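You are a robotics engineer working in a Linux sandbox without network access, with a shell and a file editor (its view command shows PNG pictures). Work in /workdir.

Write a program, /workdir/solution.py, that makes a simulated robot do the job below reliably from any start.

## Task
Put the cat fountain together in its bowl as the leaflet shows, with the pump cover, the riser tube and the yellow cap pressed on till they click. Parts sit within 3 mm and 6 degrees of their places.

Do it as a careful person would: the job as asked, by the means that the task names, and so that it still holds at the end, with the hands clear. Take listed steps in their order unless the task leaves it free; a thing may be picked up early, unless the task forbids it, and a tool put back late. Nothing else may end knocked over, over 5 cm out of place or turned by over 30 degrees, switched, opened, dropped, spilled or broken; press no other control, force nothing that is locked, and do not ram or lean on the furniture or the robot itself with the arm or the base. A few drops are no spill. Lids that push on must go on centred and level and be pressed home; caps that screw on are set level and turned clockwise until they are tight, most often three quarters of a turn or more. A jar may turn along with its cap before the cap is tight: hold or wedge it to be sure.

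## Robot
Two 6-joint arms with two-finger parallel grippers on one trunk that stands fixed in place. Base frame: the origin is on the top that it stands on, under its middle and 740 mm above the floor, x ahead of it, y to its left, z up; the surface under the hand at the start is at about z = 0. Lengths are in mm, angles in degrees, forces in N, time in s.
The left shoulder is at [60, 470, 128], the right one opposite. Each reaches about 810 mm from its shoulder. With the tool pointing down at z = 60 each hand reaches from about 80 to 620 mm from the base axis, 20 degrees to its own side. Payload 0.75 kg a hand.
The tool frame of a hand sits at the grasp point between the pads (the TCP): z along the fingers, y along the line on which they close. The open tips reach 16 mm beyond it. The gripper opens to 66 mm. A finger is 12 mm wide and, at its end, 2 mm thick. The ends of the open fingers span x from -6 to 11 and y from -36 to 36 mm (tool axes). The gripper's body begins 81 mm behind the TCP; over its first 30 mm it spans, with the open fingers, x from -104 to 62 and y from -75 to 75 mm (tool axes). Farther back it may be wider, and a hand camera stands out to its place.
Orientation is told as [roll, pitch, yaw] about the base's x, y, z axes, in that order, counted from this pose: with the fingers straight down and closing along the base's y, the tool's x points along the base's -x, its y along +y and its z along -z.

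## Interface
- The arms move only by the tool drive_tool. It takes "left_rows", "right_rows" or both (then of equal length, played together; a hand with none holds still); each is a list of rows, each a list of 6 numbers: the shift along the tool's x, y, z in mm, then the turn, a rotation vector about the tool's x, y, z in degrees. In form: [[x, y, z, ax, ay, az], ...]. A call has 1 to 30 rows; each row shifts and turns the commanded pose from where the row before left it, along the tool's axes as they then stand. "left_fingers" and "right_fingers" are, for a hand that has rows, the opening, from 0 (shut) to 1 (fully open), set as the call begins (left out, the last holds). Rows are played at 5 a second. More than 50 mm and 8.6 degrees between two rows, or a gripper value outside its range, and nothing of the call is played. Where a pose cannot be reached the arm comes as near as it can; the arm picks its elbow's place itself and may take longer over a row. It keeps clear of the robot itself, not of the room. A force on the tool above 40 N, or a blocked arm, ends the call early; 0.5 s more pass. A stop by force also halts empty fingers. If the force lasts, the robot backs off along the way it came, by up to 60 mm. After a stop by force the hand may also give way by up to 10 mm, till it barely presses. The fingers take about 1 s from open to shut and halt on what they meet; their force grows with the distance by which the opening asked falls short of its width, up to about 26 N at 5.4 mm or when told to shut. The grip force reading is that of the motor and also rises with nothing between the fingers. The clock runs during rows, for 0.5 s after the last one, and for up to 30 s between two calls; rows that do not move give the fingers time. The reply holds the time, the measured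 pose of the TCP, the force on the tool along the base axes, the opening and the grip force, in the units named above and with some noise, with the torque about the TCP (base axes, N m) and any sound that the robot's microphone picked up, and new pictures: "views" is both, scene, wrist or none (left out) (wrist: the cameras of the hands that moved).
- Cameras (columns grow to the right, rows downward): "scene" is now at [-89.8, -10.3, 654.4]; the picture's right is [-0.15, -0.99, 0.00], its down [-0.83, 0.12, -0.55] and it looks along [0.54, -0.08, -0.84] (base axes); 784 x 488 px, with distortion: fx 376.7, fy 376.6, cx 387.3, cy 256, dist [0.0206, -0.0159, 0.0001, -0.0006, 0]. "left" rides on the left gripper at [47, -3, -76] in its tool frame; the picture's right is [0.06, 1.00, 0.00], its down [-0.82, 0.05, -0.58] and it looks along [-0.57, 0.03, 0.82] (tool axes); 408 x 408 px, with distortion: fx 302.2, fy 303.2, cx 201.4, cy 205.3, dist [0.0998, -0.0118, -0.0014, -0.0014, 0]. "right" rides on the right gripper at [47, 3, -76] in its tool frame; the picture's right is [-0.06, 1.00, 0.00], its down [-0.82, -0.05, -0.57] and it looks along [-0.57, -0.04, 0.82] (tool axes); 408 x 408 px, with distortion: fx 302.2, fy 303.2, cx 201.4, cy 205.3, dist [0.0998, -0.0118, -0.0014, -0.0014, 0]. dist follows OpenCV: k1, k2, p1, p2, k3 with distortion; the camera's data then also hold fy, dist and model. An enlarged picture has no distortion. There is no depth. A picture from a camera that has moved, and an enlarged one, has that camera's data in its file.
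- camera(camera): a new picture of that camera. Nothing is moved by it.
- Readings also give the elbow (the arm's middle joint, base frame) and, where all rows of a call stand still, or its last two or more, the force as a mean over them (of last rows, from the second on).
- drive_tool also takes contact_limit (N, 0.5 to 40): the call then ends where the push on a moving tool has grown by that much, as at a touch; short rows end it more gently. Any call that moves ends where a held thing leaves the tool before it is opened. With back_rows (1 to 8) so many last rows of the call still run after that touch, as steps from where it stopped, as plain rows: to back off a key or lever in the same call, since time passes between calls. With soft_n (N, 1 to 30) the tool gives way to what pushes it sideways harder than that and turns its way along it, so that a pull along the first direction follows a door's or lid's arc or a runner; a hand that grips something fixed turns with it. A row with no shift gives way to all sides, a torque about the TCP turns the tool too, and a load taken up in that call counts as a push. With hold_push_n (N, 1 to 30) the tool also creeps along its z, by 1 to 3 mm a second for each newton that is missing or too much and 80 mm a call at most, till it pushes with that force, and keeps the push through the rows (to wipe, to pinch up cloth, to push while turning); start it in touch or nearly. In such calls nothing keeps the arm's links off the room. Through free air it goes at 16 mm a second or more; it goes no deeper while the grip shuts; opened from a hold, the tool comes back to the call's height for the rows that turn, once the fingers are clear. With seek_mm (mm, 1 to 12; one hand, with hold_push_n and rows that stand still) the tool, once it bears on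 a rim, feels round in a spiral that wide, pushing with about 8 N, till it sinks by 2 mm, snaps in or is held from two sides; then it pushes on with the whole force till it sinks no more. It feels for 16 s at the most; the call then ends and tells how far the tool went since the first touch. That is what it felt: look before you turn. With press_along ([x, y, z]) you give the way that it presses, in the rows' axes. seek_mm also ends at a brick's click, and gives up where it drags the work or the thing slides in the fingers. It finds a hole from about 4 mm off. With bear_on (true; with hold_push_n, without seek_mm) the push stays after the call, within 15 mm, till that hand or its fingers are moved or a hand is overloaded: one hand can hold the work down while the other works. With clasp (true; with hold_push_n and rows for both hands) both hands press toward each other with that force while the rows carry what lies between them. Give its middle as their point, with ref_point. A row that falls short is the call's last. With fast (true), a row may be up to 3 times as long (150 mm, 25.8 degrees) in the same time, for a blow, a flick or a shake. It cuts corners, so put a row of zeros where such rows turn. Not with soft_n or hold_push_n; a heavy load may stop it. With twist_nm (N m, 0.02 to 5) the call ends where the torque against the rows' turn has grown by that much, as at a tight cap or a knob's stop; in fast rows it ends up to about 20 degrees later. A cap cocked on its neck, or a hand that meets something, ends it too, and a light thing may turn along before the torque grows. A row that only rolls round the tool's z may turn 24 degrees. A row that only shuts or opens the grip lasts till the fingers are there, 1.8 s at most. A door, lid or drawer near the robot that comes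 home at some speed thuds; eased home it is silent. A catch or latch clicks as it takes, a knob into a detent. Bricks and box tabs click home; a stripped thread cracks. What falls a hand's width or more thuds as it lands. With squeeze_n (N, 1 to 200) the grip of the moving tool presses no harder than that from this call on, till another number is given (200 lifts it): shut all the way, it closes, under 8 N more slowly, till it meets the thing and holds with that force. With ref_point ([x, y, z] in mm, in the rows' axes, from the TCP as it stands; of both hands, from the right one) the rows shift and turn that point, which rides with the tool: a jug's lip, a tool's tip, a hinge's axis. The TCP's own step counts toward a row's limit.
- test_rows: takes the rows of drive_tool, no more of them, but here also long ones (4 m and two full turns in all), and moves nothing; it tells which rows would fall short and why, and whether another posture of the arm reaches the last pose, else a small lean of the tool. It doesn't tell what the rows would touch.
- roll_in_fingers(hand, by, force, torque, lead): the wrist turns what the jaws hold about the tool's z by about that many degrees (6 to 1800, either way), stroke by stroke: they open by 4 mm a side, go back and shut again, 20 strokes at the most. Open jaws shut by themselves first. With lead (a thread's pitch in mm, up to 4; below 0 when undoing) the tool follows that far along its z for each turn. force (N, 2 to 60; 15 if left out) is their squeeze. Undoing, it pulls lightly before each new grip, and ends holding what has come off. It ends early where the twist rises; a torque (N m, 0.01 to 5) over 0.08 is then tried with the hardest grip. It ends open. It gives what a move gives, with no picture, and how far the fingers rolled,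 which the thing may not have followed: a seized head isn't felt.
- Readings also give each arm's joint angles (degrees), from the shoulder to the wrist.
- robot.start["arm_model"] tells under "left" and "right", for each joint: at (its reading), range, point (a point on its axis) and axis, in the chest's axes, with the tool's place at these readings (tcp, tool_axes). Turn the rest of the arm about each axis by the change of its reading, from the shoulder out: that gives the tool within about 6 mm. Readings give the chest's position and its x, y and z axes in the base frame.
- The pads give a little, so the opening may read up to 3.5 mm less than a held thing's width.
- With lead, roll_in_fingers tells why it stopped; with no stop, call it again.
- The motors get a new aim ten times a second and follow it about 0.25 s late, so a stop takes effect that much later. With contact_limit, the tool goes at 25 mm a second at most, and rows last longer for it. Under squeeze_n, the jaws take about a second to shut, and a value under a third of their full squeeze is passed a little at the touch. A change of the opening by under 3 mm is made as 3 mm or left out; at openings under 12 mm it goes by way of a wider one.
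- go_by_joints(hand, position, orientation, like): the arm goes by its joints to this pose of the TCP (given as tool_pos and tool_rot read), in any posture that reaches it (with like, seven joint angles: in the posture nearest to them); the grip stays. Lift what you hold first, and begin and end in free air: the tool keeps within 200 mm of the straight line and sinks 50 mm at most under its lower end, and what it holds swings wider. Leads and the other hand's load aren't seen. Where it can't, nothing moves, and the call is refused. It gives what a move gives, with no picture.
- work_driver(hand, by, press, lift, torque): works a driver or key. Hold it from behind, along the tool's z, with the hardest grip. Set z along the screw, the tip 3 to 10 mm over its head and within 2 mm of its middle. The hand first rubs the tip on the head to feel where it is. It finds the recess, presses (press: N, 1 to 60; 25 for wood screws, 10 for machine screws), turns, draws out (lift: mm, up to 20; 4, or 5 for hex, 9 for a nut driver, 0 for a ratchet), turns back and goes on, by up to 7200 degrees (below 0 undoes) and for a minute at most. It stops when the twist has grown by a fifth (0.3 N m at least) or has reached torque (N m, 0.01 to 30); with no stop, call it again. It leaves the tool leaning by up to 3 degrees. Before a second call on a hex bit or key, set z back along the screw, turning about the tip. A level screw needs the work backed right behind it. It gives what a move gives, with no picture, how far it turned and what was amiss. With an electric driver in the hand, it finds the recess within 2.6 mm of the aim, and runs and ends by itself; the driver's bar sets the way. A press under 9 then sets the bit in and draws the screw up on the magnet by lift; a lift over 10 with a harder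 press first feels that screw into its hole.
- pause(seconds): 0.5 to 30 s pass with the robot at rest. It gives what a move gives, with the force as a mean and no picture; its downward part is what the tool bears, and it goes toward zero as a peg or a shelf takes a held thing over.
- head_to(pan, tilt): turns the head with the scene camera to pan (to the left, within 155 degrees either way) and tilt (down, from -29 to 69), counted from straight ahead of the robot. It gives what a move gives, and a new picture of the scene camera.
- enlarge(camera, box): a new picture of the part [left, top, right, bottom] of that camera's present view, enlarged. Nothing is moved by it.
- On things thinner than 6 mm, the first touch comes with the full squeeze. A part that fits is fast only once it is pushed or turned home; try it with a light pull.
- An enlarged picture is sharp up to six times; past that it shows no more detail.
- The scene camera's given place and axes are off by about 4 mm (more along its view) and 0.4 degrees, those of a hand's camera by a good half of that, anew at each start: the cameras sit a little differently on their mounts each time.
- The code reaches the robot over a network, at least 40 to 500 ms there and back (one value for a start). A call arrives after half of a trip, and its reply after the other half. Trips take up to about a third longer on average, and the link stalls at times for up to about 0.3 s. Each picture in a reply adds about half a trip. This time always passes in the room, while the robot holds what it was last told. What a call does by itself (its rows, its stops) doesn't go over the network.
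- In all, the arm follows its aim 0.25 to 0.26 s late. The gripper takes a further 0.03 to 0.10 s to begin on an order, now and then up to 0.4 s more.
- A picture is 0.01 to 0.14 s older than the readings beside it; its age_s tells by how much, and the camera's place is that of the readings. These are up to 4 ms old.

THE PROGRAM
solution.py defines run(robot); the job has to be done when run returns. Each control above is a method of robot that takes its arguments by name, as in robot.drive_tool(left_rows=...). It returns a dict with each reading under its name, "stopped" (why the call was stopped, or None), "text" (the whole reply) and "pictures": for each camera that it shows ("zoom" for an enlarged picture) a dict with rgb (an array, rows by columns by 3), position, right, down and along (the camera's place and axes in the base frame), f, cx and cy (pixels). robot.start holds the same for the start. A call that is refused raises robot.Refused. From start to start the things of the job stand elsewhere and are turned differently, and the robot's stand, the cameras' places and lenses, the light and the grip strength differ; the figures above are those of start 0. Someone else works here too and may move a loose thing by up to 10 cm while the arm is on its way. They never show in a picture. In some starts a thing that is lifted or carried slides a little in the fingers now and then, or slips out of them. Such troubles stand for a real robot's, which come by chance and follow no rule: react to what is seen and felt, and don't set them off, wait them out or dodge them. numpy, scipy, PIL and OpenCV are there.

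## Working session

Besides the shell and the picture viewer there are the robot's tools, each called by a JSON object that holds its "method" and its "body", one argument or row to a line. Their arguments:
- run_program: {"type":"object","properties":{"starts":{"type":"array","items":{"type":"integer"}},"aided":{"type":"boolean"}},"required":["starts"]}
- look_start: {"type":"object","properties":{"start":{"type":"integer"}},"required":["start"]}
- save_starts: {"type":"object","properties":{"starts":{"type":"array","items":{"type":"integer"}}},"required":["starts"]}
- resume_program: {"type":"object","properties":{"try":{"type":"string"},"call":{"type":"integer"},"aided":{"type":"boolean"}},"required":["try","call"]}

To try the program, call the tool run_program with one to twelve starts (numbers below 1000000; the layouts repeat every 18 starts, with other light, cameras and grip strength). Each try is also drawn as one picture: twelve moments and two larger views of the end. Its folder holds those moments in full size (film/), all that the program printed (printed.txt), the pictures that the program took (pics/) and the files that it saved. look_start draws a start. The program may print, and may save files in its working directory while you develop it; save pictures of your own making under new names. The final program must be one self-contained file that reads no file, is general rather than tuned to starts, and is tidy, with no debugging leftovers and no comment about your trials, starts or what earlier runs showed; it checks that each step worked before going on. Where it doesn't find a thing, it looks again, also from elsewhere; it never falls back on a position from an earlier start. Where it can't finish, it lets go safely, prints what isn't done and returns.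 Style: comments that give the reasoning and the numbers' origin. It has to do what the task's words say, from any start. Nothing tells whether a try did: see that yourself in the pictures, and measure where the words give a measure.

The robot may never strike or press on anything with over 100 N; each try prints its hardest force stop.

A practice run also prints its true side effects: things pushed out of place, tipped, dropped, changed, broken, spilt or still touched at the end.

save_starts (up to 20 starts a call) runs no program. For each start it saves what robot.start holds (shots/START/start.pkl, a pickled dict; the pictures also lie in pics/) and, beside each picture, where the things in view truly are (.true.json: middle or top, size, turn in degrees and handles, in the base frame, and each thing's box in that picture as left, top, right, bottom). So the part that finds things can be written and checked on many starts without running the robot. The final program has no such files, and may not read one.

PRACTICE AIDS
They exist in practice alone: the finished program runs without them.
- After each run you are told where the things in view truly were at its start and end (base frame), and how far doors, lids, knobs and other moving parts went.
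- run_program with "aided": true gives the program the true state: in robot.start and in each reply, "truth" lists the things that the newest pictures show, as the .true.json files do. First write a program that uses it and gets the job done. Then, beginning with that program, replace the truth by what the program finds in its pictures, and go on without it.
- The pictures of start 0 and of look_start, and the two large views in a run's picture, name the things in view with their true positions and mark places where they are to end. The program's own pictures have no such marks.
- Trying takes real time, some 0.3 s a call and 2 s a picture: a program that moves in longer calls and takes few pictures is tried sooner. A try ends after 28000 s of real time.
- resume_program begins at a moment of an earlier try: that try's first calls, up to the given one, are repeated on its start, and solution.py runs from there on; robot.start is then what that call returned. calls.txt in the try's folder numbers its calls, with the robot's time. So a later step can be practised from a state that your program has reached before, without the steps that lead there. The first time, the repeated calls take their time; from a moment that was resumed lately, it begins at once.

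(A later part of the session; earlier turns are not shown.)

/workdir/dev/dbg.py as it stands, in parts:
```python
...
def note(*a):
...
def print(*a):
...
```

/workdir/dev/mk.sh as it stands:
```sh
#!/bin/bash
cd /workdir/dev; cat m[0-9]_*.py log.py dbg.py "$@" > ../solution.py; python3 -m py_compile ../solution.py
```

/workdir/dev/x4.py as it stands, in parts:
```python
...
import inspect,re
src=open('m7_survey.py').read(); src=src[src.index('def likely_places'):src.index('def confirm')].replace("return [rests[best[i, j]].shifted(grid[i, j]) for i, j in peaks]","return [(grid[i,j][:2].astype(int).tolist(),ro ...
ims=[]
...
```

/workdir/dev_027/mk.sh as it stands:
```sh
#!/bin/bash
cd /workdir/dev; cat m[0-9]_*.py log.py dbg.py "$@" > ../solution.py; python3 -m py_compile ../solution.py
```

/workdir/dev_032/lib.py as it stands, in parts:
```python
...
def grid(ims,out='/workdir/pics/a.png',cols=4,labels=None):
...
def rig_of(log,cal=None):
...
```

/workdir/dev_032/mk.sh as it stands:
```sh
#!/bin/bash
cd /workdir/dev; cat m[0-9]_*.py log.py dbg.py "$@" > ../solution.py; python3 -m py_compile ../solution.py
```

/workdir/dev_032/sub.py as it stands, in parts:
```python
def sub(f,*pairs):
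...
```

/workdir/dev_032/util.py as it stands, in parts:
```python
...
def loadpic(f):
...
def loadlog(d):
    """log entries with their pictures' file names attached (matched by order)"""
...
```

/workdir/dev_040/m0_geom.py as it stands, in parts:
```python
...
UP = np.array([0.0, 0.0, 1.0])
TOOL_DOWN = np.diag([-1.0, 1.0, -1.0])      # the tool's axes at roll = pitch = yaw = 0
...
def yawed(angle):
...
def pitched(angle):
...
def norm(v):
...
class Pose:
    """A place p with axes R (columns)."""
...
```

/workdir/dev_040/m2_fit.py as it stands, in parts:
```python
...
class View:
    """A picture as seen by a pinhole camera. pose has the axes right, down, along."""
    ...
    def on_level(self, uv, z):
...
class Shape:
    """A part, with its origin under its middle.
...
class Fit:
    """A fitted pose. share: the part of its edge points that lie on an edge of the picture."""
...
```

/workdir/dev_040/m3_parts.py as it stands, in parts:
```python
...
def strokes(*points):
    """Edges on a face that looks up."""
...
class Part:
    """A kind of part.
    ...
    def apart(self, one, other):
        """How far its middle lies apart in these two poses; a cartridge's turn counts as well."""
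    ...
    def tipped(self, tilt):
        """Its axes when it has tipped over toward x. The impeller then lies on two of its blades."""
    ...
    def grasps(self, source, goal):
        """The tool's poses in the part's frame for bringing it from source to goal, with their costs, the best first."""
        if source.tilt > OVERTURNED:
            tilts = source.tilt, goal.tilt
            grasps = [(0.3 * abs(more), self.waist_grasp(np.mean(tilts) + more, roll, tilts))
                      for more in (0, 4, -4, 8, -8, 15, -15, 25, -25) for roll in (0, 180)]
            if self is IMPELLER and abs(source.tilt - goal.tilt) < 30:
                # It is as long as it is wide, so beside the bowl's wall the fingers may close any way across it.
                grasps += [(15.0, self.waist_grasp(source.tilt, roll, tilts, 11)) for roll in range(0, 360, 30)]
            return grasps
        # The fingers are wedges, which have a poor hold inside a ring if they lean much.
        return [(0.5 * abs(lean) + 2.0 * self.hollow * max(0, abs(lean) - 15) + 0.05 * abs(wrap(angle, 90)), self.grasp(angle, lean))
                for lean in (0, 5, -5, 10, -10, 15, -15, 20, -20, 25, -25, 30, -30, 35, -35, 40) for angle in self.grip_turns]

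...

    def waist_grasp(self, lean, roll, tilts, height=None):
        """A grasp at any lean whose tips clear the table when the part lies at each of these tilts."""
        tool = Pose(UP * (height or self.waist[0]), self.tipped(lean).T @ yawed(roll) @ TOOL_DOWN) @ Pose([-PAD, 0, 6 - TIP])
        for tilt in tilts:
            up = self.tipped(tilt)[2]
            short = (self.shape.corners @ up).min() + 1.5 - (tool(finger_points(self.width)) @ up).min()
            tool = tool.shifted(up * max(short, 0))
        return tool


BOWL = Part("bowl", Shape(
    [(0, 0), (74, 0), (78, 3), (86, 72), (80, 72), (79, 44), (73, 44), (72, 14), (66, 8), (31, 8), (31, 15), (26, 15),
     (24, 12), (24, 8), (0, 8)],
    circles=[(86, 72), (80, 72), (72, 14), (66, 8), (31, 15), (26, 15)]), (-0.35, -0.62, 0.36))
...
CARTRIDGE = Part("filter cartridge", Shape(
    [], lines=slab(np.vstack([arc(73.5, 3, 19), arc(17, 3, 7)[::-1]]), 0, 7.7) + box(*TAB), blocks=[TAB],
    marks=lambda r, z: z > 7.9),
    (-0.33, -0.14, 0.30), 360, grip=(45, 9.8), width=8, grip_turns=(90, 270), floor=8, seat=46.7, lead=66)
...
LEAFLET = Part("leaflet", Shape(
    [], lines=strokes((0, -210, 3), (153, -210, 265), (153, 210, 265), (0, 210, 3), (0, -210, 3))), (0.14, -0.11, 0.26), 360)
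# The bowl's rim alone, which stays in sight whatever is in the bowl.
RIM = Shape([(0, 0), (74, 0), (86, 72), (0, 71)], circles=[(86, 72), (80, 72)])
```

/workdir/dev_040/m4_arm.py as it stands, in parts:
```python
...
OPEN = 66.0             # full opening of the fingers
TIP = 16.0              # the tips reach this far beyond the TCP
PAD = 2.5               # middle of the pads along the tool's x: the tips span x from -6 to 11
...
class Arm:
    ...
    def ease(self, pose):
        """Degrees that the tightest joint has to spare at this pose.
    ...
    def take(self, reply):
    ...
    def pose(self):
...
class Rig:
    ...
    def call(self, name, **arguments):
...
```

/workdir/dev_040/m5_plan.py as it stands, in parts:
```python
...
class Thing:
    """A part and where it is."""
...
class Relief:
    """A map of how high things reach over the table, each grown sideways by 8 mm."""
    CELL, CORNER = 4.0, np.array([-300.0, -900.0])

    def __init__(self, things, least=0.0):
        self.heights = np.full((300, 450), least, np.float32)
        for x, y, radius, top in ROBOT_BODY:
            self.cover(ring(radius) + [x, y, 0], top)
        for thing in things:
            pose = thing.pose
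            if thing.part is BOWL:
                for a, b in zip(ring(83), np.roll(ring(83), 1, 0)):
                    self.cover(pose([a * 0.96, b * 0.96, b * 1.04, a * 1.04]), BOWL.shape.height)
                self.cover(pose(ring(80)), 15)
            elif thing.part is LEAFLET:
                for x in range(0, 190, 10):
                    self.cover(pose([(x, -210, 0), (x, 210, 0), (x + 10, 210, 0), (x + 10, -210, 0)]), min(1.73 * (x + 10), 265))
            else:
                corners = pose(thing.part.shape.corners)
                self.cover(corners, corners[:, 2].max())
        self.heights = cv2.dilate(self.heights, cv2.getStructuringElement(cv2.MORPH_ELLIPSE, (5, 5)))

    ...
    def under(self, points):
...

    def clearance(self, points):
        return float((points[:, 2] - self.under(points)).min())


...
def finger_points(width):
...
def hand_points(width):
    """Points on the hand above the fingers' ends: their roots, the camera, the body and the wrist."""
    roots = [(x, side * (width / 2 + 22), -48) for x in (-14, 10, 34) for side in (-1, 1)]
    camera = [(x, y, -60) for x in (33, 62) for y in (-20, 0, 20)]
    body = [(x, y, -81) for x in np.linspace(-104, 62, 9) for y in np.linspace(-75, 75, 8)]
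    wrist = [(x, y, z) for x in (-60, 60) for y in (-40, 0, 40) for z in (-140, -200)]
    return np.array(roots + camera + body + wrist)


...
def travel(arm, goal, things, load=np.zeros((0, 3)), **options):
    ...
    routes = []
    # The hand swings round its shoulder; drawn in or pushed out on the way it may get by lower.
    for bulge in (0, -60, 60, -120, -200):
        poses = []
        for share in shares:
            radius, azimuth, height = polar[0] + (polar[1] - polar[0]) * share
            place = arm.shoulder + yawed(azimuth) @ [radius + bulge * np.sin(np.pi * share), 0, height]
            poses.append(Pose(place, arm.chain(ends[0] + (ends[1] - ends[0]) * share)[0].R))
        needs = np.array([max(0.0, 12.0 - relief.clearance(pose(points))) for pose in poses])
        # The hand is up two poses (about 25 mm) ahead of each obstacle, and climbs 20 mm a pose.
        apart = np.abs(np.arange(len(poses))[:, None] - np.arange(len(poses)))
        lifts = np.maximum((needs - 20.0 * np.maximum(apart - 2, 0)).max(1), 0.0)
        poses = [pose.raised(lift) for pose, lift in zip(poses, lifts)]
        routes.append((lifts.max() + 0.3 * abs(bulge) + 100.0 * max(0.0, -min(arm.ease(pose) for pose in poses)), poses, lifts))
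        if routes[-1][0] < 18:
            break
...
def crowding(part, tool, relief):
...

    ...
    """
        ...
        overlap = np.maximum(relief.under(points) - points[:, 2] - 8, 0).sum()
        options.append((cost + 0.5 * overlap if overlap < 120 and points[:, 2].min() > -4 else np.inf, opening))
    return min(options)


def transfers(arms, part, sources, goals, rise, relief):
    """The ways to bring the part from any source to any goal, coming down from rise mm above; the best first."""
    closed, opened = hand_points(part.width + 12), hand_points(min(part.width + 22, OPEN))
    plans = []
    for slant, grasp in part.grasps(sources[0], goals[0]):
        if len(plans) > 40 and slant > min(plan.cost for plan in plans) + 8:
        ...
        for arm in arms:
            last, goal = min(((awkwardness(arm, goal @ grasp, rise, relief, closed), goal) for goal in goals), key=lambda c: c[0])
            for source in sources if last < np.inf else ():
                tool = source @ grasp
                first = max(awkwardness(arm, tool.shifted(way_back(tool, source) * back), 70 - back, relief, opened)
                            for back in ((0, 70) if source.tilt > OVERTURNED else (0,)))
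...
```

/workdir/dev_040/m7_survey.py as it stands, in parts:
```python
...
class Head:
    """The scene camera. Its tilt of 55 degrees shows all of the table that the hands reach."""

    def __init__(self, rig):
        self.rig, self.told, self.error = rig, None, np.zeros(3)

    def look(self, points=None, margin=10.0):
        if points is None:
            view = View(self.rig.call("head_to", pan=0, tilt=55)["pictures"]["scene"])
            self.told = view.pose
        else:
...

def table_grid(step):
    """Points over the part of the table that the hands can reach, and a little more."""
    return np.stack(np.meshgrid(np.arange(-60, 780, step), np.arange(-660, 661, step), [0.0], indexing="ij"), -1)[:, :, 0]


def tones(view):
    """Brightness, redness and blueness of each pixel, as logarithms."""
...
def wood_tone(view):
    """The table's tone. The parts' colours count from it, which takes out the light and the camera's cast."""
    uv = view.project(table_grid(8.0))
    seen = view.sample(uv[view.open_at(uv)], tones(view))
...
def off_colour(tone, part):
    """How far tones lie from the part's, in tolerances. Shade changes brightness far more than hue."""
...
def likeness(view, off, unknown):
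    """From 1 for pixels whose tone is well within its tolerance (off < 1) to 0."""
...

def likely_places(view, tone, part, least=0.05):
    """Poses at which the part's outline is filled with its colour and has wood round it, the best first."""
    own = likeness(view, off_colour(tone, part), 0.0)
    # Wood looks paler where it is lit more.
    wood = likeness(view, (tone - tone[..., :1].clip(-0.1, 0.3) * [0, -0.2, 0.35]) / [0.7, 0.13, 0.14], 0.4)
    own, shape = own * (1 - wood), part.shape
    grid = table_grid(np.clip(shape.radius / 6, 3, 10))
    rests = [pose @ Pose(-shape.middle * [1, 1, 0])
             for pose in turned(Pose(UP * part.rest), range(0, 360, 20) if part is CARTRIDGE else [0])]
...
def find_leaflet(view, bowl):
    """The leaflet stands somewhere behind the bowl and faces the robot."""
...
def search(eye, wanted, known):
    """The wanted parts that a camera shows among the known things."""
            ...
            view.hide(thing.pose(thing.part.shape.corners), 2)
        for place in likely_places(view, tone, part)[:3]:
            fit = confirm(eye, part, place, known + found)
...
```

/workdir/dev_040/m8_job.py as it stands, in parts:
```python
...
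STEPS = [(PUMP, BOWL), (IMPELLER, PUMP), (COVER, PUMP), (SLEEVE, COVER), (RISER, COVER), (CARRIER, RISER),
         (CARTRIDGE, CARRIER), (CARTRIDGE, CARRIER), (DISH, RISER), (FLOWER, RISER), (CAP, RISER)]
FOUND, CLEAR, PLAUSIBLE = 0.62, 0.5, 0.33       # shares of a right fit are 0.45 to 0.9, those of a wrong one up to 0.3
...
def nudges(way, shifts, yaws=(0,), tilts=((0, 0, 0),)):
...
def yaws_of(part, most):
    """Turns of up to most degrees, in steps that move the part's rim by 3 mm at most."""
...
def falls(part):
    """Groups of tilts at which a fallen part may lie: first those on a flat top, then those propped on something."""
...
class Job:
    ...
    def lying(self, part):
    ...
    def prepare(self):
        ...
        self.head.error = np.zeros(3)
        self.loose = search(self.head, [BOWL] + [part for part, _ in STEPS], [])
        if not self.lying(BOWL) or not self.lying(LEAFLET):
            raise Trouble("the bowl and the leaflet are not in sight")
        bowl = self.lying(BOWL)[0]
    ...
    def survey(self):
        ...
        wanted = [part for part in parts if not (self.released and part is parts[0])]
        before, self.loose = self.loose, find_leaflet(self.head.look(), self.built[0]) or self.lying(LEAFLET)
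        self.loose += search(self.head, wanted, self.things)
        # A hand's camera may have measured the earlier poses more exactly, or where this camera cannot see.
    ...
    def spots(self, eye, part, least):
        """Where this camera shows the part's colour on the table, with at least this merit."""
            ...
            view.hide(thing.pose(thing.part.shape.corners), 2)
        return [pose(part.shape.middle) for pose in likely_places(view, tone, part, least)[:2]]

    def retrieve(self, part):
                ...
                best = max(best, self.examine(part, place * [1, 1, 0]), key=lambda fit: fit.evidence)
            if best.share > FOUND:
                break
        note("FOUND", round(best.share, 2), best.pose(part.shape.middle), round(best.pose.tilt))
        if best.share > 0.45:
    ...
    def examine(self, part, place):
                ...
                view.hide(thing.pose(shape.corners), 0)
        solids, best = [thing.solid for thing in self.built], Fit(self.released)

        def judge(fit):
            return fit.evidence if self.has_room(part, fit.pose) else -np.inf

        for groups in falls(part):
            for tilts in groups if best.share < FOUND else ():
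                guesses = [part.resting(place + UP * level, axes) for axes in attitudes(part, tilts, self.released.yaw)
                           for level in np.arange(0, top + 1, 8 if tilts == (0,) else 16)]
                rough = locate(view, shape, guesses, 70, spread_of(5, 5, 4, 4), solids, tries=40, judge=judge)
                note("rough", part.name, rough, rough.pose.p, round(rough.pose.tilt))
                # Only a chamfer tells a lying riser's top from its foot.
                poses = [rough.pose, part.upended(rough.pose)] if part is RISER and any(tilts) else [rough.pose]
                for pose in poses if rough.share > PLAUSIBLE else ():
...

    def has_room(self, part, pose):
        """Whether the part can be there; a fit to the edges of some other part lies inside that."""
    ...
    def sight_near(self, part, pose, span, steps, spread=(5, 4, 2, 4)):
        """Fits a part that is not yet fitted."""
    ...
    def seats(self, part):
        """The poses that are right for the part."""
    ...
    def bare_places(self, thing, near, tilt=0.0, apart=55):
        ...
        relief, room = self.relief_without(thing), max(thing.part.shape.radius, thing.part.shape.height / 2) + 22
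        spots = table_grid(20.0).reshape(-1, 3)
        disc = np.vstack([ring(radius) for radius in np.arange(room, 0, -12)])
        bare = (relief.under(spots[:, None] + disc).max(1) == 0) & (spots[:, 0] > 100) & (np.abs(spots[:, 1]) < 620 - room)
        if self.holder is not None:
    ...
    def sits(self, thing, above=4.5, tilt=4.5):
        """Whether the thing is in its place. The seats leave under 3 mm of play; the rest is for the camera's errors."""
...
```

View /workdir/pics/a.png

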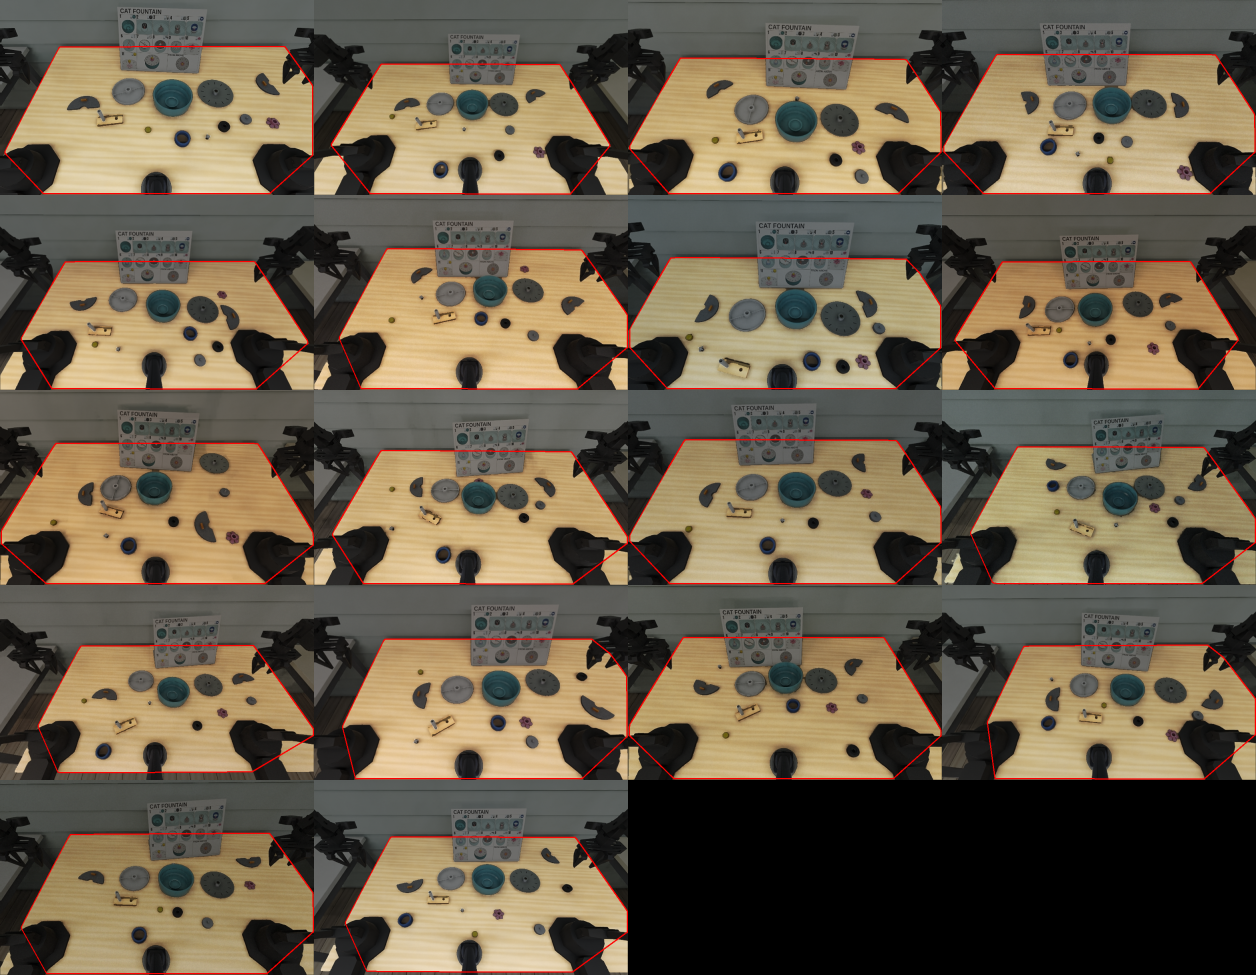

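```bash
cd /workdir/dev; cat > x7.py <<'EOF'
from lib import *
log=loadlog('047_start1'); V,cal=pickle.load(open('/workdir/runs/047_start1/views.pkl','rb')); rig=rig_of(log,cal); arm=rig.arms[0]
bowl=np.array([331,-12,0.])
for i in range(156,174):
    n,kw,r=log[i]
    if 'right_tool_pos' in r:
        arm.take(dict(r,pictures={})); P=arm.pose(np.vstack([hand_points(arm.width)[:12],finger_points(arm.width)]))-bowl
        print(i,len(kw.get('right_rows',[])),arm.pose.p-bowl,arm.width,arm.force,r['right_wrist_torque'])
    if i in (158,171): print(arm.pose.R); print(np.c_[np.hypot(P[:,0],P[:,1]),P[:,2]].round().T)
ims=[loadpic(log[k][2]['pictures']['zoom']['file'])['rgb'] for k in (155,157)]
grid(ims)
EOF
python3 x7.py
```

```text
156 6 [-44.11  -3.06  58.4 ] 29.9 [-2.2 -4.1 -0.1] [0.04, -0.05, 0.01]
158 8 [-34.11  -1.99  43.48] 29.5 [ 3.5 -1.2  7.8] [0.06, 0.02, -0.02]
[[ 0.36 -0.92  0.13]
 [-0.9  -0.38 -0.22]
 [ 0.25 -0.03 -0.97]]
[[ 37.  79.  14.  72.  10.  71.  15.  35.  55.  37.  48.  64.  20.  16.  24.   7.  50.  49.  63.  59.]
 [ 87.  85.  94.  91. 100.  97. 111. 110. 109. 118. 117. 117.  27.  31.  54.  60.  26.  30.  52.  58.]]
159 2 [-36.09  -1.8   43.22] 29.5 [ 4.8 -3.2  6. ] [0.14, 0.28, 0.06]
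160 2 [-36.83  -2.32  42.17] 29.2 [ 8.2 -0.9  6.8] [0.05, 0.1, 0.04]
161 2 [-38.19  -1.69  42.49] 29.5 [ 7.6 -2.8 10.6] [0.03, -0.08, 0.04]
162 2 [-38.51  -1.53  42.51] 29.5 [ 8.7 -3.5  9.8] [0.08, -0.02, 0.07]
163 2 [-38.73  -1.48  42.54] 29.5 [ 7.8 -4.2  8.7] [0.1, -0.03, 0.1]
164 2 [-38.93  -1.5   42.5 ] 29.2 [ 7.8 -3.3  7.8] [0.12, 0.02, 0.11]
165 2 [-39.15  -1.34  42.53] 29.2 [ 7.7 -2.4  8.8] [0.07, -0.02, 0.03]
166 2 [-39.65  -1.36  42.4 ] 29.2 [ 9.1 -2.1 11.4] [0.09, 0.04, 0.05]
167 2 [-39.68  -0.68  42.64] 29.2 [ 8.4 -4.5 12.5] [0.17, 0.28, 0.11]
168 2 [-39.69  -0.59  42.62] 29.2 [ 8.  -3.8  8.4] [0.06, 0.09, 0.02]
169 2 [-39.69  -0.59  42.62] 29.2 [ 9.  -1.1 11.3] [0.03, 0.25, 0.02]
170 2 [-39.7   -0.59  42.6 ] 29.2 [ 8.1 -4.8  8. ] [0.08, 0.11, 0.09]
171 5 [-39.8   -0.61  42.49] 29.2 [ 6.4 -7.8 15.4] [0.25, 0.29, 0.06]
[[ 0.33 -0.94  0.02]
 [-0.93 -0.33 -0.18]
 [ 0.17  0.04 -0.98]]
[[ 35.  80.  11.  73.  13.  73.  18.  36.  56.  41.  52.  67.  27.  22.  26.  12.  57.  55.  67.  63.]
 [ 86.  89.  90.  93.  94.  97. 106. 107. 108. 111. 112. 113.  25.  28.  52.  56.  26.  29.  54.  58.]]
172 5 [-48.96   4.79  37.51] 0.0 [ 5.2 -2.7  9.3] [0.04, 0.04, 0.02]
173 5 [-47.1    4.24  37.21] 7.6 [ 8.3  0.5 12.1] [-0.05, 0.38, -0.13]
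```

View /workdir/pics/a.png

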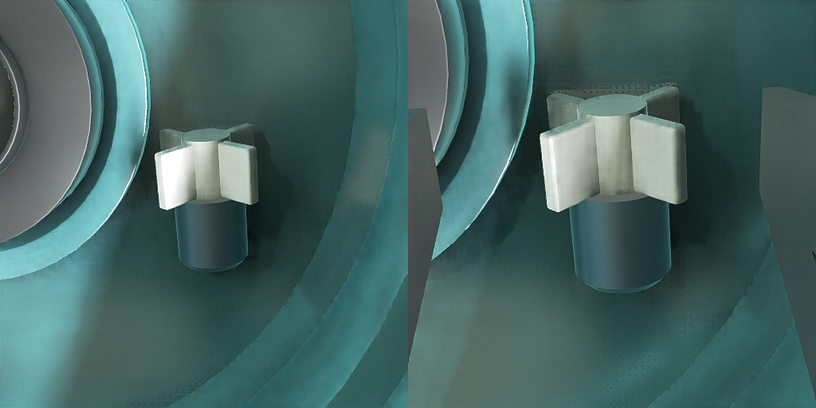

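```bash
cd /workdir/dev; cat sub.py; cat tplan.py; cat > /tmp/ed.py <<'EOF'
from sub import *
sub('m3_parts.py',
('''                # It is as long as it is wide, so beside the bowl's wall the fingers may close any way across it.
                grasps += [(15.0, self.waist_grasp(source.tilt, roll, tilts, 11)) for roll in range(0, 360, 30)]
''','''                # It is as long as it is wide, so beside the bowl's wall the fingers may close any way across it.
                grasps += [(15 + 0.3 * abs(slant), self.waist_grasp(source.tilt, roll, tilts, 11, slant))
                           for slant in (0, 18, -18) for roll in range(0, 360, 30)]
'''),
('''    def waist_grasp(self, lean, roll, tilts, height=None):''','''    def waist_grasp(self, lean, roll, tilts, height=None, slant=0):'''),
('''        tool = Pose(UP * (height or self.waist[0]), self.tipped(lean).T @ yawed(roll) @ TOOL_DOWN) @ Pose([-PAD, 0, 6 - TIP])
''','''        axes = self.tipped(lean).T @ yawed(roll) @ pitched(slant) @ TOOL_DOWN
        tool = Pose(UP * (height or self.waist[0]), axes) @ Pose([-PAD, 0, 6 - TIP])
'''),
('''# The bowl's rim alone''','''# The table is told by its far edge, right behind which stands a wall.
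TABLE = Part("table", Shape([], lines=strokes((0, -700, 0), (0, 700, 0))), (0, 0, 0), 360)
# The bowl's rim alone'''))
sub('m5_plan.py',
('''    """A map of how high things reach over the table, each grown sideways by 8 mm."""''','''    """A map of how high things reach over the table, each grown sideways by 8 mm, and the wall's x."""'''),
('''        self.heights = np.full((300, 450), least, np.float32)
''','''        self.heights, self.wall = np.full((300, 450), least, np.float32), np.inf
'''),
('''            elif thing.part is LEAFLET:
''','''            elif thing.part is TABLE:
                # From afar its edge is told to within 10 mm.
                self.wall = pose.p[0] - 10
            elif thing.part is LEAFLET:
'''),
('''    def clearance(self, points):
        return float((points[:, 2] - self.under(points)).min())
''','''    def headroom(self, points):
        return float((points[:, 2] - self.under(points)).min())

    def clearance(self, points):
        return min(self.headroom(points), self.wall - points[:, 0].max())
'''),
('''    roots = [(x, side * (width / 2 + 22), -48) for x in (-14, 10, 34) for side in (-1, 1)]
''','''    roots = [(x, side * (width / 2 + y), z) for side in (-1, 1)
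             for xs, y, z in (((-12, 26), 17, -32), ((-14, 10, 34), 22, -48)) for x in xs]
'''),
('''        needs = np.array([max(0.0, 12.0 - relief.clearance(pose(points))) for pose in poses])
''','''        needs = np.array([max(0.0, 12.0 - relief.headroom(pose(points))) for pose in poses])
'''),
('''        routes.append((lifts.max() + 0.3 * abs(bulge) + 100.0 * max(0.0, -min(arm.ease(pose) for pose in poses)), poses, lifts))
''','''        short = max(0.0, -min(min(arm.ease(pose), relief.wall - pose(points)[:, 0].max()) for pose in poses))
        routes.append((lifts.max() + 0.3 * abs(bulge) + 100.0 * short, poses, lifts))
'''),
('''        options.append((cost + 0.5 * overlap if overlap < 120 and points[:, 2].min() > -4 else np.inf, opening))
''','''        fits = overlap < 120 and points[:, 2].min() > -4 and relief.clearance(tool(hand_points(opening))) >= 3
        options.append((cost + 0.5 * overlap if fits else np.inf, opening))
'''),
('''    closed, opened = hand_points(part.width + 12), hand_points(min(part.width + 22, OPEN))
    plans = []
''','''    hand, plans = hand_points(part.width + 10), []
'''),
('''rise, relief, closed), goal)''','''rise, relief, hand), goal)'''),
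('''70 - back, relief, opened)''','''70 - back, relief, hand)'''))
sub('m7_survey.py',
('''    """The scene camera. Its tilt of 55 degrees shows all of the table that the hands reach."""

    def __init__(self, rig):
        self.rig, self.told, self.error = rig, None, np.zeros(3)
''','''    """The scene camera. Its first aim (pan, tilt) shows all of the table that the hands reach."""

    def __init__(self, rig):
        self.rig, self.told, self.error = rig, None, np.zeros(3)
        self.aims = [(0, 55), (-12, 52), (12, 52)]

    def aim_elsewhere(self):
        self.aims.append(self.aims.pop(0))
'''),
('''            view = View(self.rig.call("head_to", pan=0, tilt=55)["pictures"]["scene"])
''','''            pan, tilt = self.aims[0]
            view = View(self.rig.call("head_to", pan=pan, tilt=tilt)["pictures"]["scene"])
'''),
('''def table_grid(step):
    """Points over the part of the table that the hands can reach, and a little more."""
    return np.stack(np.meshgrid(np.arange(-60, 780, step), np.arange(-660, 661, step), [0.0], indexing="ij"), -1)[:, :, 0]
''','''def table_grid(things, step, margin=0.0):
    """Points over the table, margin mm inside its edges. While it is not among the things: over the hands' reach."""
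    x, y, _ = next((thing.pose.p for thing in things if thing.part is TABLE), (650, 0, 0))
    half = TABLE.shape.radius - margin
    return np.stack(np.meshgrid(np.arange(-60, x - margin, step), np.arange(y - half, y + half, step), [0.0], indexing="ij"), -1)[:, :, 0]
'''),
('''table_grid(8.0)''','''table_grid([], 8.0)'''),
('''def likely_places(view, tone, part, least=0.05):''','''def wood_likeness(view, tone):
    # Wood looks paler where it is lit more.
    return likeness(view, (tone - tone[..., :1].clip(-0.1, 0.3) * [0, -0.2, 0.35]) / [0.7, 0.13, 0.14], 0.4)


def find_table(view):
    """The table is the largest patch of wood, and stands square to the robot."""
    wood = (wood_likeness(view, tones(view) - wood_tone(view)) > 0.5).astype(np.uint8)
    patches = cv2.findContours(cv2.morphologyEx(wood, cv2.MORPH_OPEN, np.ones((5, 5), np.uint8)),
                               cv2.RETR_EXTERNAL, cv2.CHAIN_APPROX_SIMPLE)[0]
    x, y, _ = view.on_level(max(patches, key=cv2.contourArea)[:, 0], 0).T
    note("table", round(x.max()), round(y.min()), round(y.max()))
    return Thing(TABLE, Pose([x.max(), (y.min() + y.max()) / 2, 0]))


def likely_places(view, tone, part, things, least=0.05):'''),
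('''    own = likeness(view, off_colour(tone, part), 0.0)
    # Wood looks paler where it is lit more.
    wood = likeness(view, (tone - tone[..., :1].clip(-0.1, 0.3) * [0, -0.2, 0.35]) / [0.7, 0.13, 0.14], 0.4)
    own, shape = own * (1 - wood), part.shape
    grid = table_grid(np.clip(shape.radius / 6, 3, 10))
''','''    wood, shape = wood_likeness(view, tone), part.shape
    own = likeness(view, off_colour(tone, part), 0.0) * (1 - wood)
    grid = table_grid(things, np.clip(shape.radius / 6, 3, 10), 10 + shape.radius / 3)
'''),
('''likely_places(view, tone, part)[:3]''','''likely_places(view, tone, part, known)[:3]'''))
sub('m8_job.py',
('''        self.loose = search(self.head, [BOWL] + [part for part, _ in STEPS], [])
        if not self.lying(BOWL) or not self.lying(LEAFLET):
''','''        self.loose = [find_table(self.head.look())]
        self.loose += search(self.head, [BOWL] + [part for part, _ in STEPS], self.loose)
        if not self.lying(BOWL) or not self.lying(LEAFLET):
            self.head.aim_elsewhere()
'''),
('''        before, self.loose = self.loose, find_leaflet(self.head.look(), self.built[0]) or self.lying(LEAFLET)
''','''        before = self.loose
        self.loose = self.lying(TABLE) + (find_leaflet(self.head.look(), self.built[0]) or self.lying(LEAFLET))
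'''),
('''likely_places(view, tone, part, least)[:2]''','''likely_places(view, tone, part, self.things, least)[:2]'''),
('''            if best.share > FOUND:
                break
''','''            if self.convinces(part, best):
                break
'''),
('''        solids, best = [thing.solid for thing in self.built], Fit(self.released)

        def judge(fit):
            return fit.evidence if self.has_room(part, fit.pose) else -np.inf

        for groups in falls(part):
            for tilts in groups if best.share < FOUND else ():
''','''        solids, best = [thing.solid for thing in self.built], Fit(self.released)

        def judge(fit):
            return fit.evidence if self.has_room(part, fit.pose) else -np.inf

        # Dropped over its seat, a part mostly slides into it.
        seat = min(self.seats(part), key=lambda seat: part.apart(seat, self.released))
        if norm((seat(shape.middle) - place)[:2]) < 70:
            steps = [nudges(UP, (0,), yaws_of(part, 4 if part is CARTRIDGE else 45))]
            best = max(best, self.sight_near(part, seat, 4, steps, (2, 1.5, 2, 3)), key=judge)
        for groups in falls(part):
            for tilts in () if self.convinces(part, best) else groups:
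'''),
('''    def has_room(self, part, pose):''','''    def convinces(self, part, fit):
        """Whether the search can end. A fit needs less where it shows the part in its seat."""
        return fit.share > (CLEAR if self.sits(Thing(part, fit.pose)) else FOUND)

    def has_room(self, part, pose):'''),
('''        spots = table_grid(20.0).reshape(-1, 3)
''','''        spots = table_grid(self.things, 20.0, room + 20).reshape(-1, 3)
'''),
(''' & (spots[:, 0] > 100) & (np.abs(spots[:, 1]) < 620 - room)''',''' & (spots[:, 0] > 100)'''))
EOF
PYTHONPATH=. python3 /tmp/ed.py; time python3 tplan.py $(seq 0 17)
```

```text
def sub(f,*pairs):
    s=open(f).read()
    for a,b in pairs:
        assert a in s,(f,a)
        s=s.replace(a,b)
    open(f,'w').write(s)
def between(f,a,b,new):
    s=open(f).read(); i=s.index(a); j=s.index(b,i) if b else len(s)
    open(f,'w').write(s[:i]+new+s[j:])
from lib import *
import lib,time,sys
exec(open('dbg.py').read().split('_print=print')[0]); lib.note=lambda *a:None
log=loadlog('009_start0'); rig=rig_of(log,CAL0); Job.allows=lambda s,p:True
for s in map(int,sys.argv[1:]):
    job=Job.__new__(Job); job.rig=rig; T=true_things(truth(s))
    job.built=[t for t in T if t.part is BOWL]; job.loose=[t for t in T if t.part not in (BOWL,HOLDER)]; row=[]; t0=time.time(); job.holder=job.lying(RISER)[0].pose.p
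    for part,under in STEPS:
        seats=job.seats(part); rise=job.rise(part)
        plan,t=max([(job.plan(t,seats,rise),t) for t in job.lying(part)],key=lambda o:o[0].cost if o[0] else -1)
        row.append('  ---  ' if plan is None else '%s%2d c%-2d'%(plan.arm.hand[0],round(180-plan.grasp.tilt),plan.cost))
        if plan is None or plan.cost>15 and part is not RISER:
            c,f=job.relay(t,seats,rise); row[-1]+='(%.0f)'%(c)
        job.loose.remove(t); job.built.append(Thing(part,plan.goal if plan else seats[0]))
    print('%2d'%s,' '.join(row),round(time.time()-t0),flush=True)
 0 r 0 c0  r 0 c1  r 0 c0  r 0 c0  l30 c23 l30 c27(13) l35 c28(18) r 5 c12 r 0 c0  r 0 c0  r 0 c0  17
 1 r 0 c1  r 0 c1  r 0 c0  l10 c5  l10 c5  l10 c8  l 5 c11 r 5 c7  r 5 c4  r 5 c3  l10 c6  2
 2 r 0 c0  r 0 c1  r 0 c0  l 5 c3  l10 c5  l10 c7  l 5 c9  r 0 c3  r 0 c0  r 0 c0  l10 c5  2
 3 r 0 c0  r 0 c2  r 0 c0  l10 c16(12) l20 c18 l20 c23(21) l15 c19(23) r 0 c4  r 0 c0  r 0 c0  r 0 c2  21
 4 r 0 c0  l10 c7  r 0 c0  r 0 c0  l10 c9  l10 c12 l 5 c14 r 0 c11 r 0 c0  r 0 c0  l10 c9  2
 5 r 0 c0  l30 c28(12) r 0 c0  r 0 c0  r25 c26 l35 c34(12) l35 c39(18) r 5 c6  r 0 c0  r 0 c1  l35 c28(12) 24
 6 r 0 c0  l10 c9  r 0 c0  r 0 c0  l10 c11 l10 c12 l10 c10 r 0 c1  r 0 c0  r 0 c0  l15 c15(14) 5
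 7 r 0 c0  l15 c17(17) r 0 c0  l 0 c1  l 0 c0  l 0 c1  r 0 c10 l 5 c5  r 0 c2  r 0 c2  l 0 c0  4
 8 l10 c8  l10 c5  r10 c6  l10 c5  l10 c7  l10 c9  l 5 c14 r10 c12 r10 c13 r10 c14 l10 c10 2
 9 r 0 c0  l10 c11 r 0 c0  r 5 c7  l10 c12 l10 c15(15) l15 c18(19) r 0 c5  r 0 c0  r 0 c6  l10 c13 20
10 r 0 c0  r 0 c0  r 0 c0  r 0 c0  l25 c20 l25 c24(12) l20 c36(17) r 5 c6  r 0 c0  r 0 c0  l25 c20(12) 22
11 r 0 c0  r 0 c2  r 0 c0  l20 c38(12) r10 c8  l30 c29(21) l25 c51(23) r 0 c5  r 0 c0  r 0 c0  l30 c26(13) 21
12 r 0 c0  r 0 c2  r 0 c0  l20 c34(12) l30 c23 l30 c28(15) l25 c43(21) r 0 c10 r 0 c0  r 0 c0  l30 c23(12) 22
13 r 0 c0  l30 c37(12) r 0 c0  r 0 c0  r20 c17 r10 c11 l35 c31(14) r 0 c3  r 0 c0  r 0 c0  l35 c38(12) 10
14 r 5 c9  l10 c16(21) r10 c6  r10 c7  l20 c17 l20 c21(24) l20 c20(21) r30 c34(36) r10 c13 r10 c13 l20 c17(24) 32
15 r 0 c0  l30 c35(13) r 0 c0  l30 c65(13) r 5 c5  r25 c22(16) r 0 c0    ---  (16) r 0 c0  r 0 c0  r 0 c2  17
16 r 0 c0  r 0 c6  r 0 c0  r 0 c1  l35 c26 l35 c31(16) l35 c32(17) r 0 c4  r 0 c0  r 0 c0  r 0 c1  14
17 r 0 c0  r 0 c0  r 0 c0  l25 c46(12) l35 c25 l35 c31(30) l35 c31(14) r 0 c2  r 0 c0  r 0 c0  r10 c8  16
real	4m13.042s
user	4m11.642s
sys	0m0.328s
```

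```bash
cd /workdir/dev; echo "SEED=2; WHICH=range(11); MODES=['over']; PATIENCE=5" > /tmp/cfg.py; ./mk.sh e30.py /tmp/cfg.py
```

```text
(no output)
```

{"method": "run_program", "body": {
  "starts": [1,2],
  "aided": true
}}

```text
start 1: the program ran to its end; ended at 360 s after 177 calls; force stops 0; side effects: none; picture: runs/048_start1/film.png
truly, at the start (base frame, mm): fountain bowl middle [331.0, -12.0, 36.0], turned -88.0 degrees; fountain pump middle [64.0, -137.0, 11.0], turned -38.0 degrees; impeller middle [195.0, 31.0, 11.0], turned -134.0 degrees; foam sleeve middle [2.0, 129.0, 13.0], turned -44.0 degrees; filter carrier middle [365.0, 180.0, 11.0], turned 86.0 degrees; filter cartridge middle [440.0, -404.0, 10.0], turned -58.0 degrees; filter cartridge middle [370.0, 385.0, 10.0], turned -73.0 degrees; drinking dish middle [365.0, -205.0, 11.0], turned -90.0 degrees; fountain flower middle [83.0, -333.0, 9.0], turned 150.0 degrees; pump cover middle [194.0, -211.0, 12.0], turned 69.0 degrees; riser tube middle [220.0, 264.0, 50.0], turned -80.0 degrees; bubbler cap middle [275.0, 443.0, 8.0], turned 27.0 degrees; drying holder middle [224.0, 238.0, 14.0], turned -80.0 degrees; leaflet middle [626.0, -78.0, 133.0], turned -91.0 degrees
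truly, at the end (base frame, mm): fountain bowl middle [331.0, -12.0, 36.0], turned -88.0 degrees; fountain pump middle [332.0, -12.0, 19.0], turned -81.0 degrees; impeller middle [288.0, 25.0, 16.0], turned 125.0 degrees; foam sleeve middle [2.0, 129.0, 13.0], turned -44.0 degrees; filter carrier middle [365.0, 180.0, 11.0], turned 86.0 degrees; filter cartridge middle [440.0, -404.0, 10.0], turned -58.0 degrees; filter cartridge middle [370.0, 385.0, 10.0], turned -73.0 degrees; drinking dish middle [365.0, -205.0, 11.0], turned -90.0 degrees; fountain flower middle [83.0, -333.0, 9.0], turned 150.0 degrees; pump cover middle [194.0, -211.0, 12.0], turned 69.0 degrees; riser tube middle [220.0, 264.0, 50.0], turned -80.0 degrees; bubbler cap middle [275.0, 443.0, 8.0], turned 27.0 degrees; drying holder middle [224.0, 238.0, 14.0], turned -80.0 degrees
61 DROP pump over [329. -15.  96.] 1 -> [(332.0, -12.0, 19.0, 0, -81.0)]
61 Trouble: injected
110 DROP impeller over [269.   8. 105.] 63 -> [(288.0, 25.0, 16.0, 80, 125.0)]
110 Trouble: injected
137 Trouble: the impeller is overturned and cannot be stood up
151 Trouble: the impeller is overturned and cannot be stood up
164 Trouble: the impeller is overturned and cannot be stood up
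177 Trouble: the impeller is overturned and cannot be stood up
177 Not fitted: impeller, pump cover, foam sleeve, riser tube, filter carrier, filter cartridge, filter cartridge, drinking dish, flower, yellow cap
peak MB 326 cpu s 104

start 2: the program ran to its end; ended at 1971 s after 932 calls; force stops 1, the hardest at 45 N; side effects: none; picture: runs/048_start2/film.png
truly, at the start (base frame, mm): fountain bowl middle [236.0, -47.0, 36.0], turned -101.0 degrees; fountain pump middle [84.0, -200.0, 11.0], turned 50.0 degrees; impeller middle [381.0, -60.0, 11.0], turned 6.0 degrees; foam sleeve middle [35.0, 212.0, 13.0], turned -106.0 degrees; filter carrier middle [320.0, 158.0, 11.0], turned 175.0 degrees; filter cartridge middle [320.0, -517.0, 10.0], turned -121.0 degrees; filter cartridge middle [459.0, 356.0, 10.0], turned -48.0 degrees; drinking dish middle [269.0, -252.0, 11.0], turned -90.0 degrees; fountain flower middle [137.0, -306.0, 9.0], turned 175.0 degrees; pump cover middle [25.0, -287.0, 12.0], turned 172.0 degrees; riser tube middle [174.0, 176.0, 50.0], turned -80.0 degrees; bubbler cap middle [162.0, 294.0, 8.0], turned 108.0 degrees; leaflet middle [556.0, -117.0, 133.0], turned -93.0 degrees; drying holder middle [179.0, 150.0, 14.0], turned -80.0 degrees
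truly, at the end (base frame, mm): fountain bowl middle [236.0, -47.0, 36.0], turned -101.0 degrees; foam sleeve middle [230.0, -48.0, 33.0], turned -93.0 degrees; filter carrier middle [246.0, -46.0, 86.0], turned -100.0 degrees; filter cartridge middle [320.0, -517.0, 10.0], turned -121.0 degrees; filter cartridge middle [459.0, 356.0, 10.0], turned -48.0 degrees; drinking dish middle [269.0, -252.0, 11.0], turned -90.0 degrees; fountain flower middle [137.0, -306.0, 9.0], turned 175.0 degrees; pump cover middle [227.0, -48.0, 43.0], turned 126.0 degrees; riser tube middle [216.0, -50.0, 81.0], turned -81.0 degrees; bubbler cap middle [162.0, 294.0, 8.0], turned 108.0 degrees; drying holder middle [179.0, 151.0, 14.0], turned -80.0 degrees
63 DROP pump over [238. -47.  98.] 2 -> [(235.0, -47.0, 19.0, 0, 12.0)]
63 Trouble: injected
114 DROP impeller over [236. -47.  97.] 1 -> [(242.0, 6.0, 16.0, 80, -155.0)]
114 Trouble: injected
183 Trouble: the right arm was stopped: stopped in row 18 (right hand): the held thing left the tool; the commanded pose is now the measured one
315 Trouble: the impeller is nowhere to be seen
464 DROP pump cover over [234. -46.  99.] 2 -> [(235.0, -48.0, 39.0, 0, 127.0)]
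464 Trouble: injected
526 DROP foam sleeve over [235. -44. 105.] 2 -> [(235.0, -48.0, 28.0, 0, -91.0)]
526 Trouble: injected
569 DROP riser tube over [236. -47. 126.] 1 -> [(235.0, -48.0, 79.0, 0, -80.0)]
569 Trouble: injected
643 DROP filter carrier over [234. -45. 153.] 2 -> [(235.0, -47.0, 55.0, 0, 106.0)]
643 Trouble: injected
717 Trouble: the filter carrier is nowhere to be seen
789 Trouble: the filter carrier is nowhere to be seen
858 Trouble: the right arm was stopped: stopped in row 11 (right hand): the force on the tool passed its limit at 45 N (the readings are from after the stop); the commanded pose is now the measured one
931 Trouble: the filter carrier is nowhere to be seen
932 Not fitted: filter carrier, filter cartridge, filter cartridge, drinking dish, flower, yellow cap
peak MB 400 cpu s 1028
```

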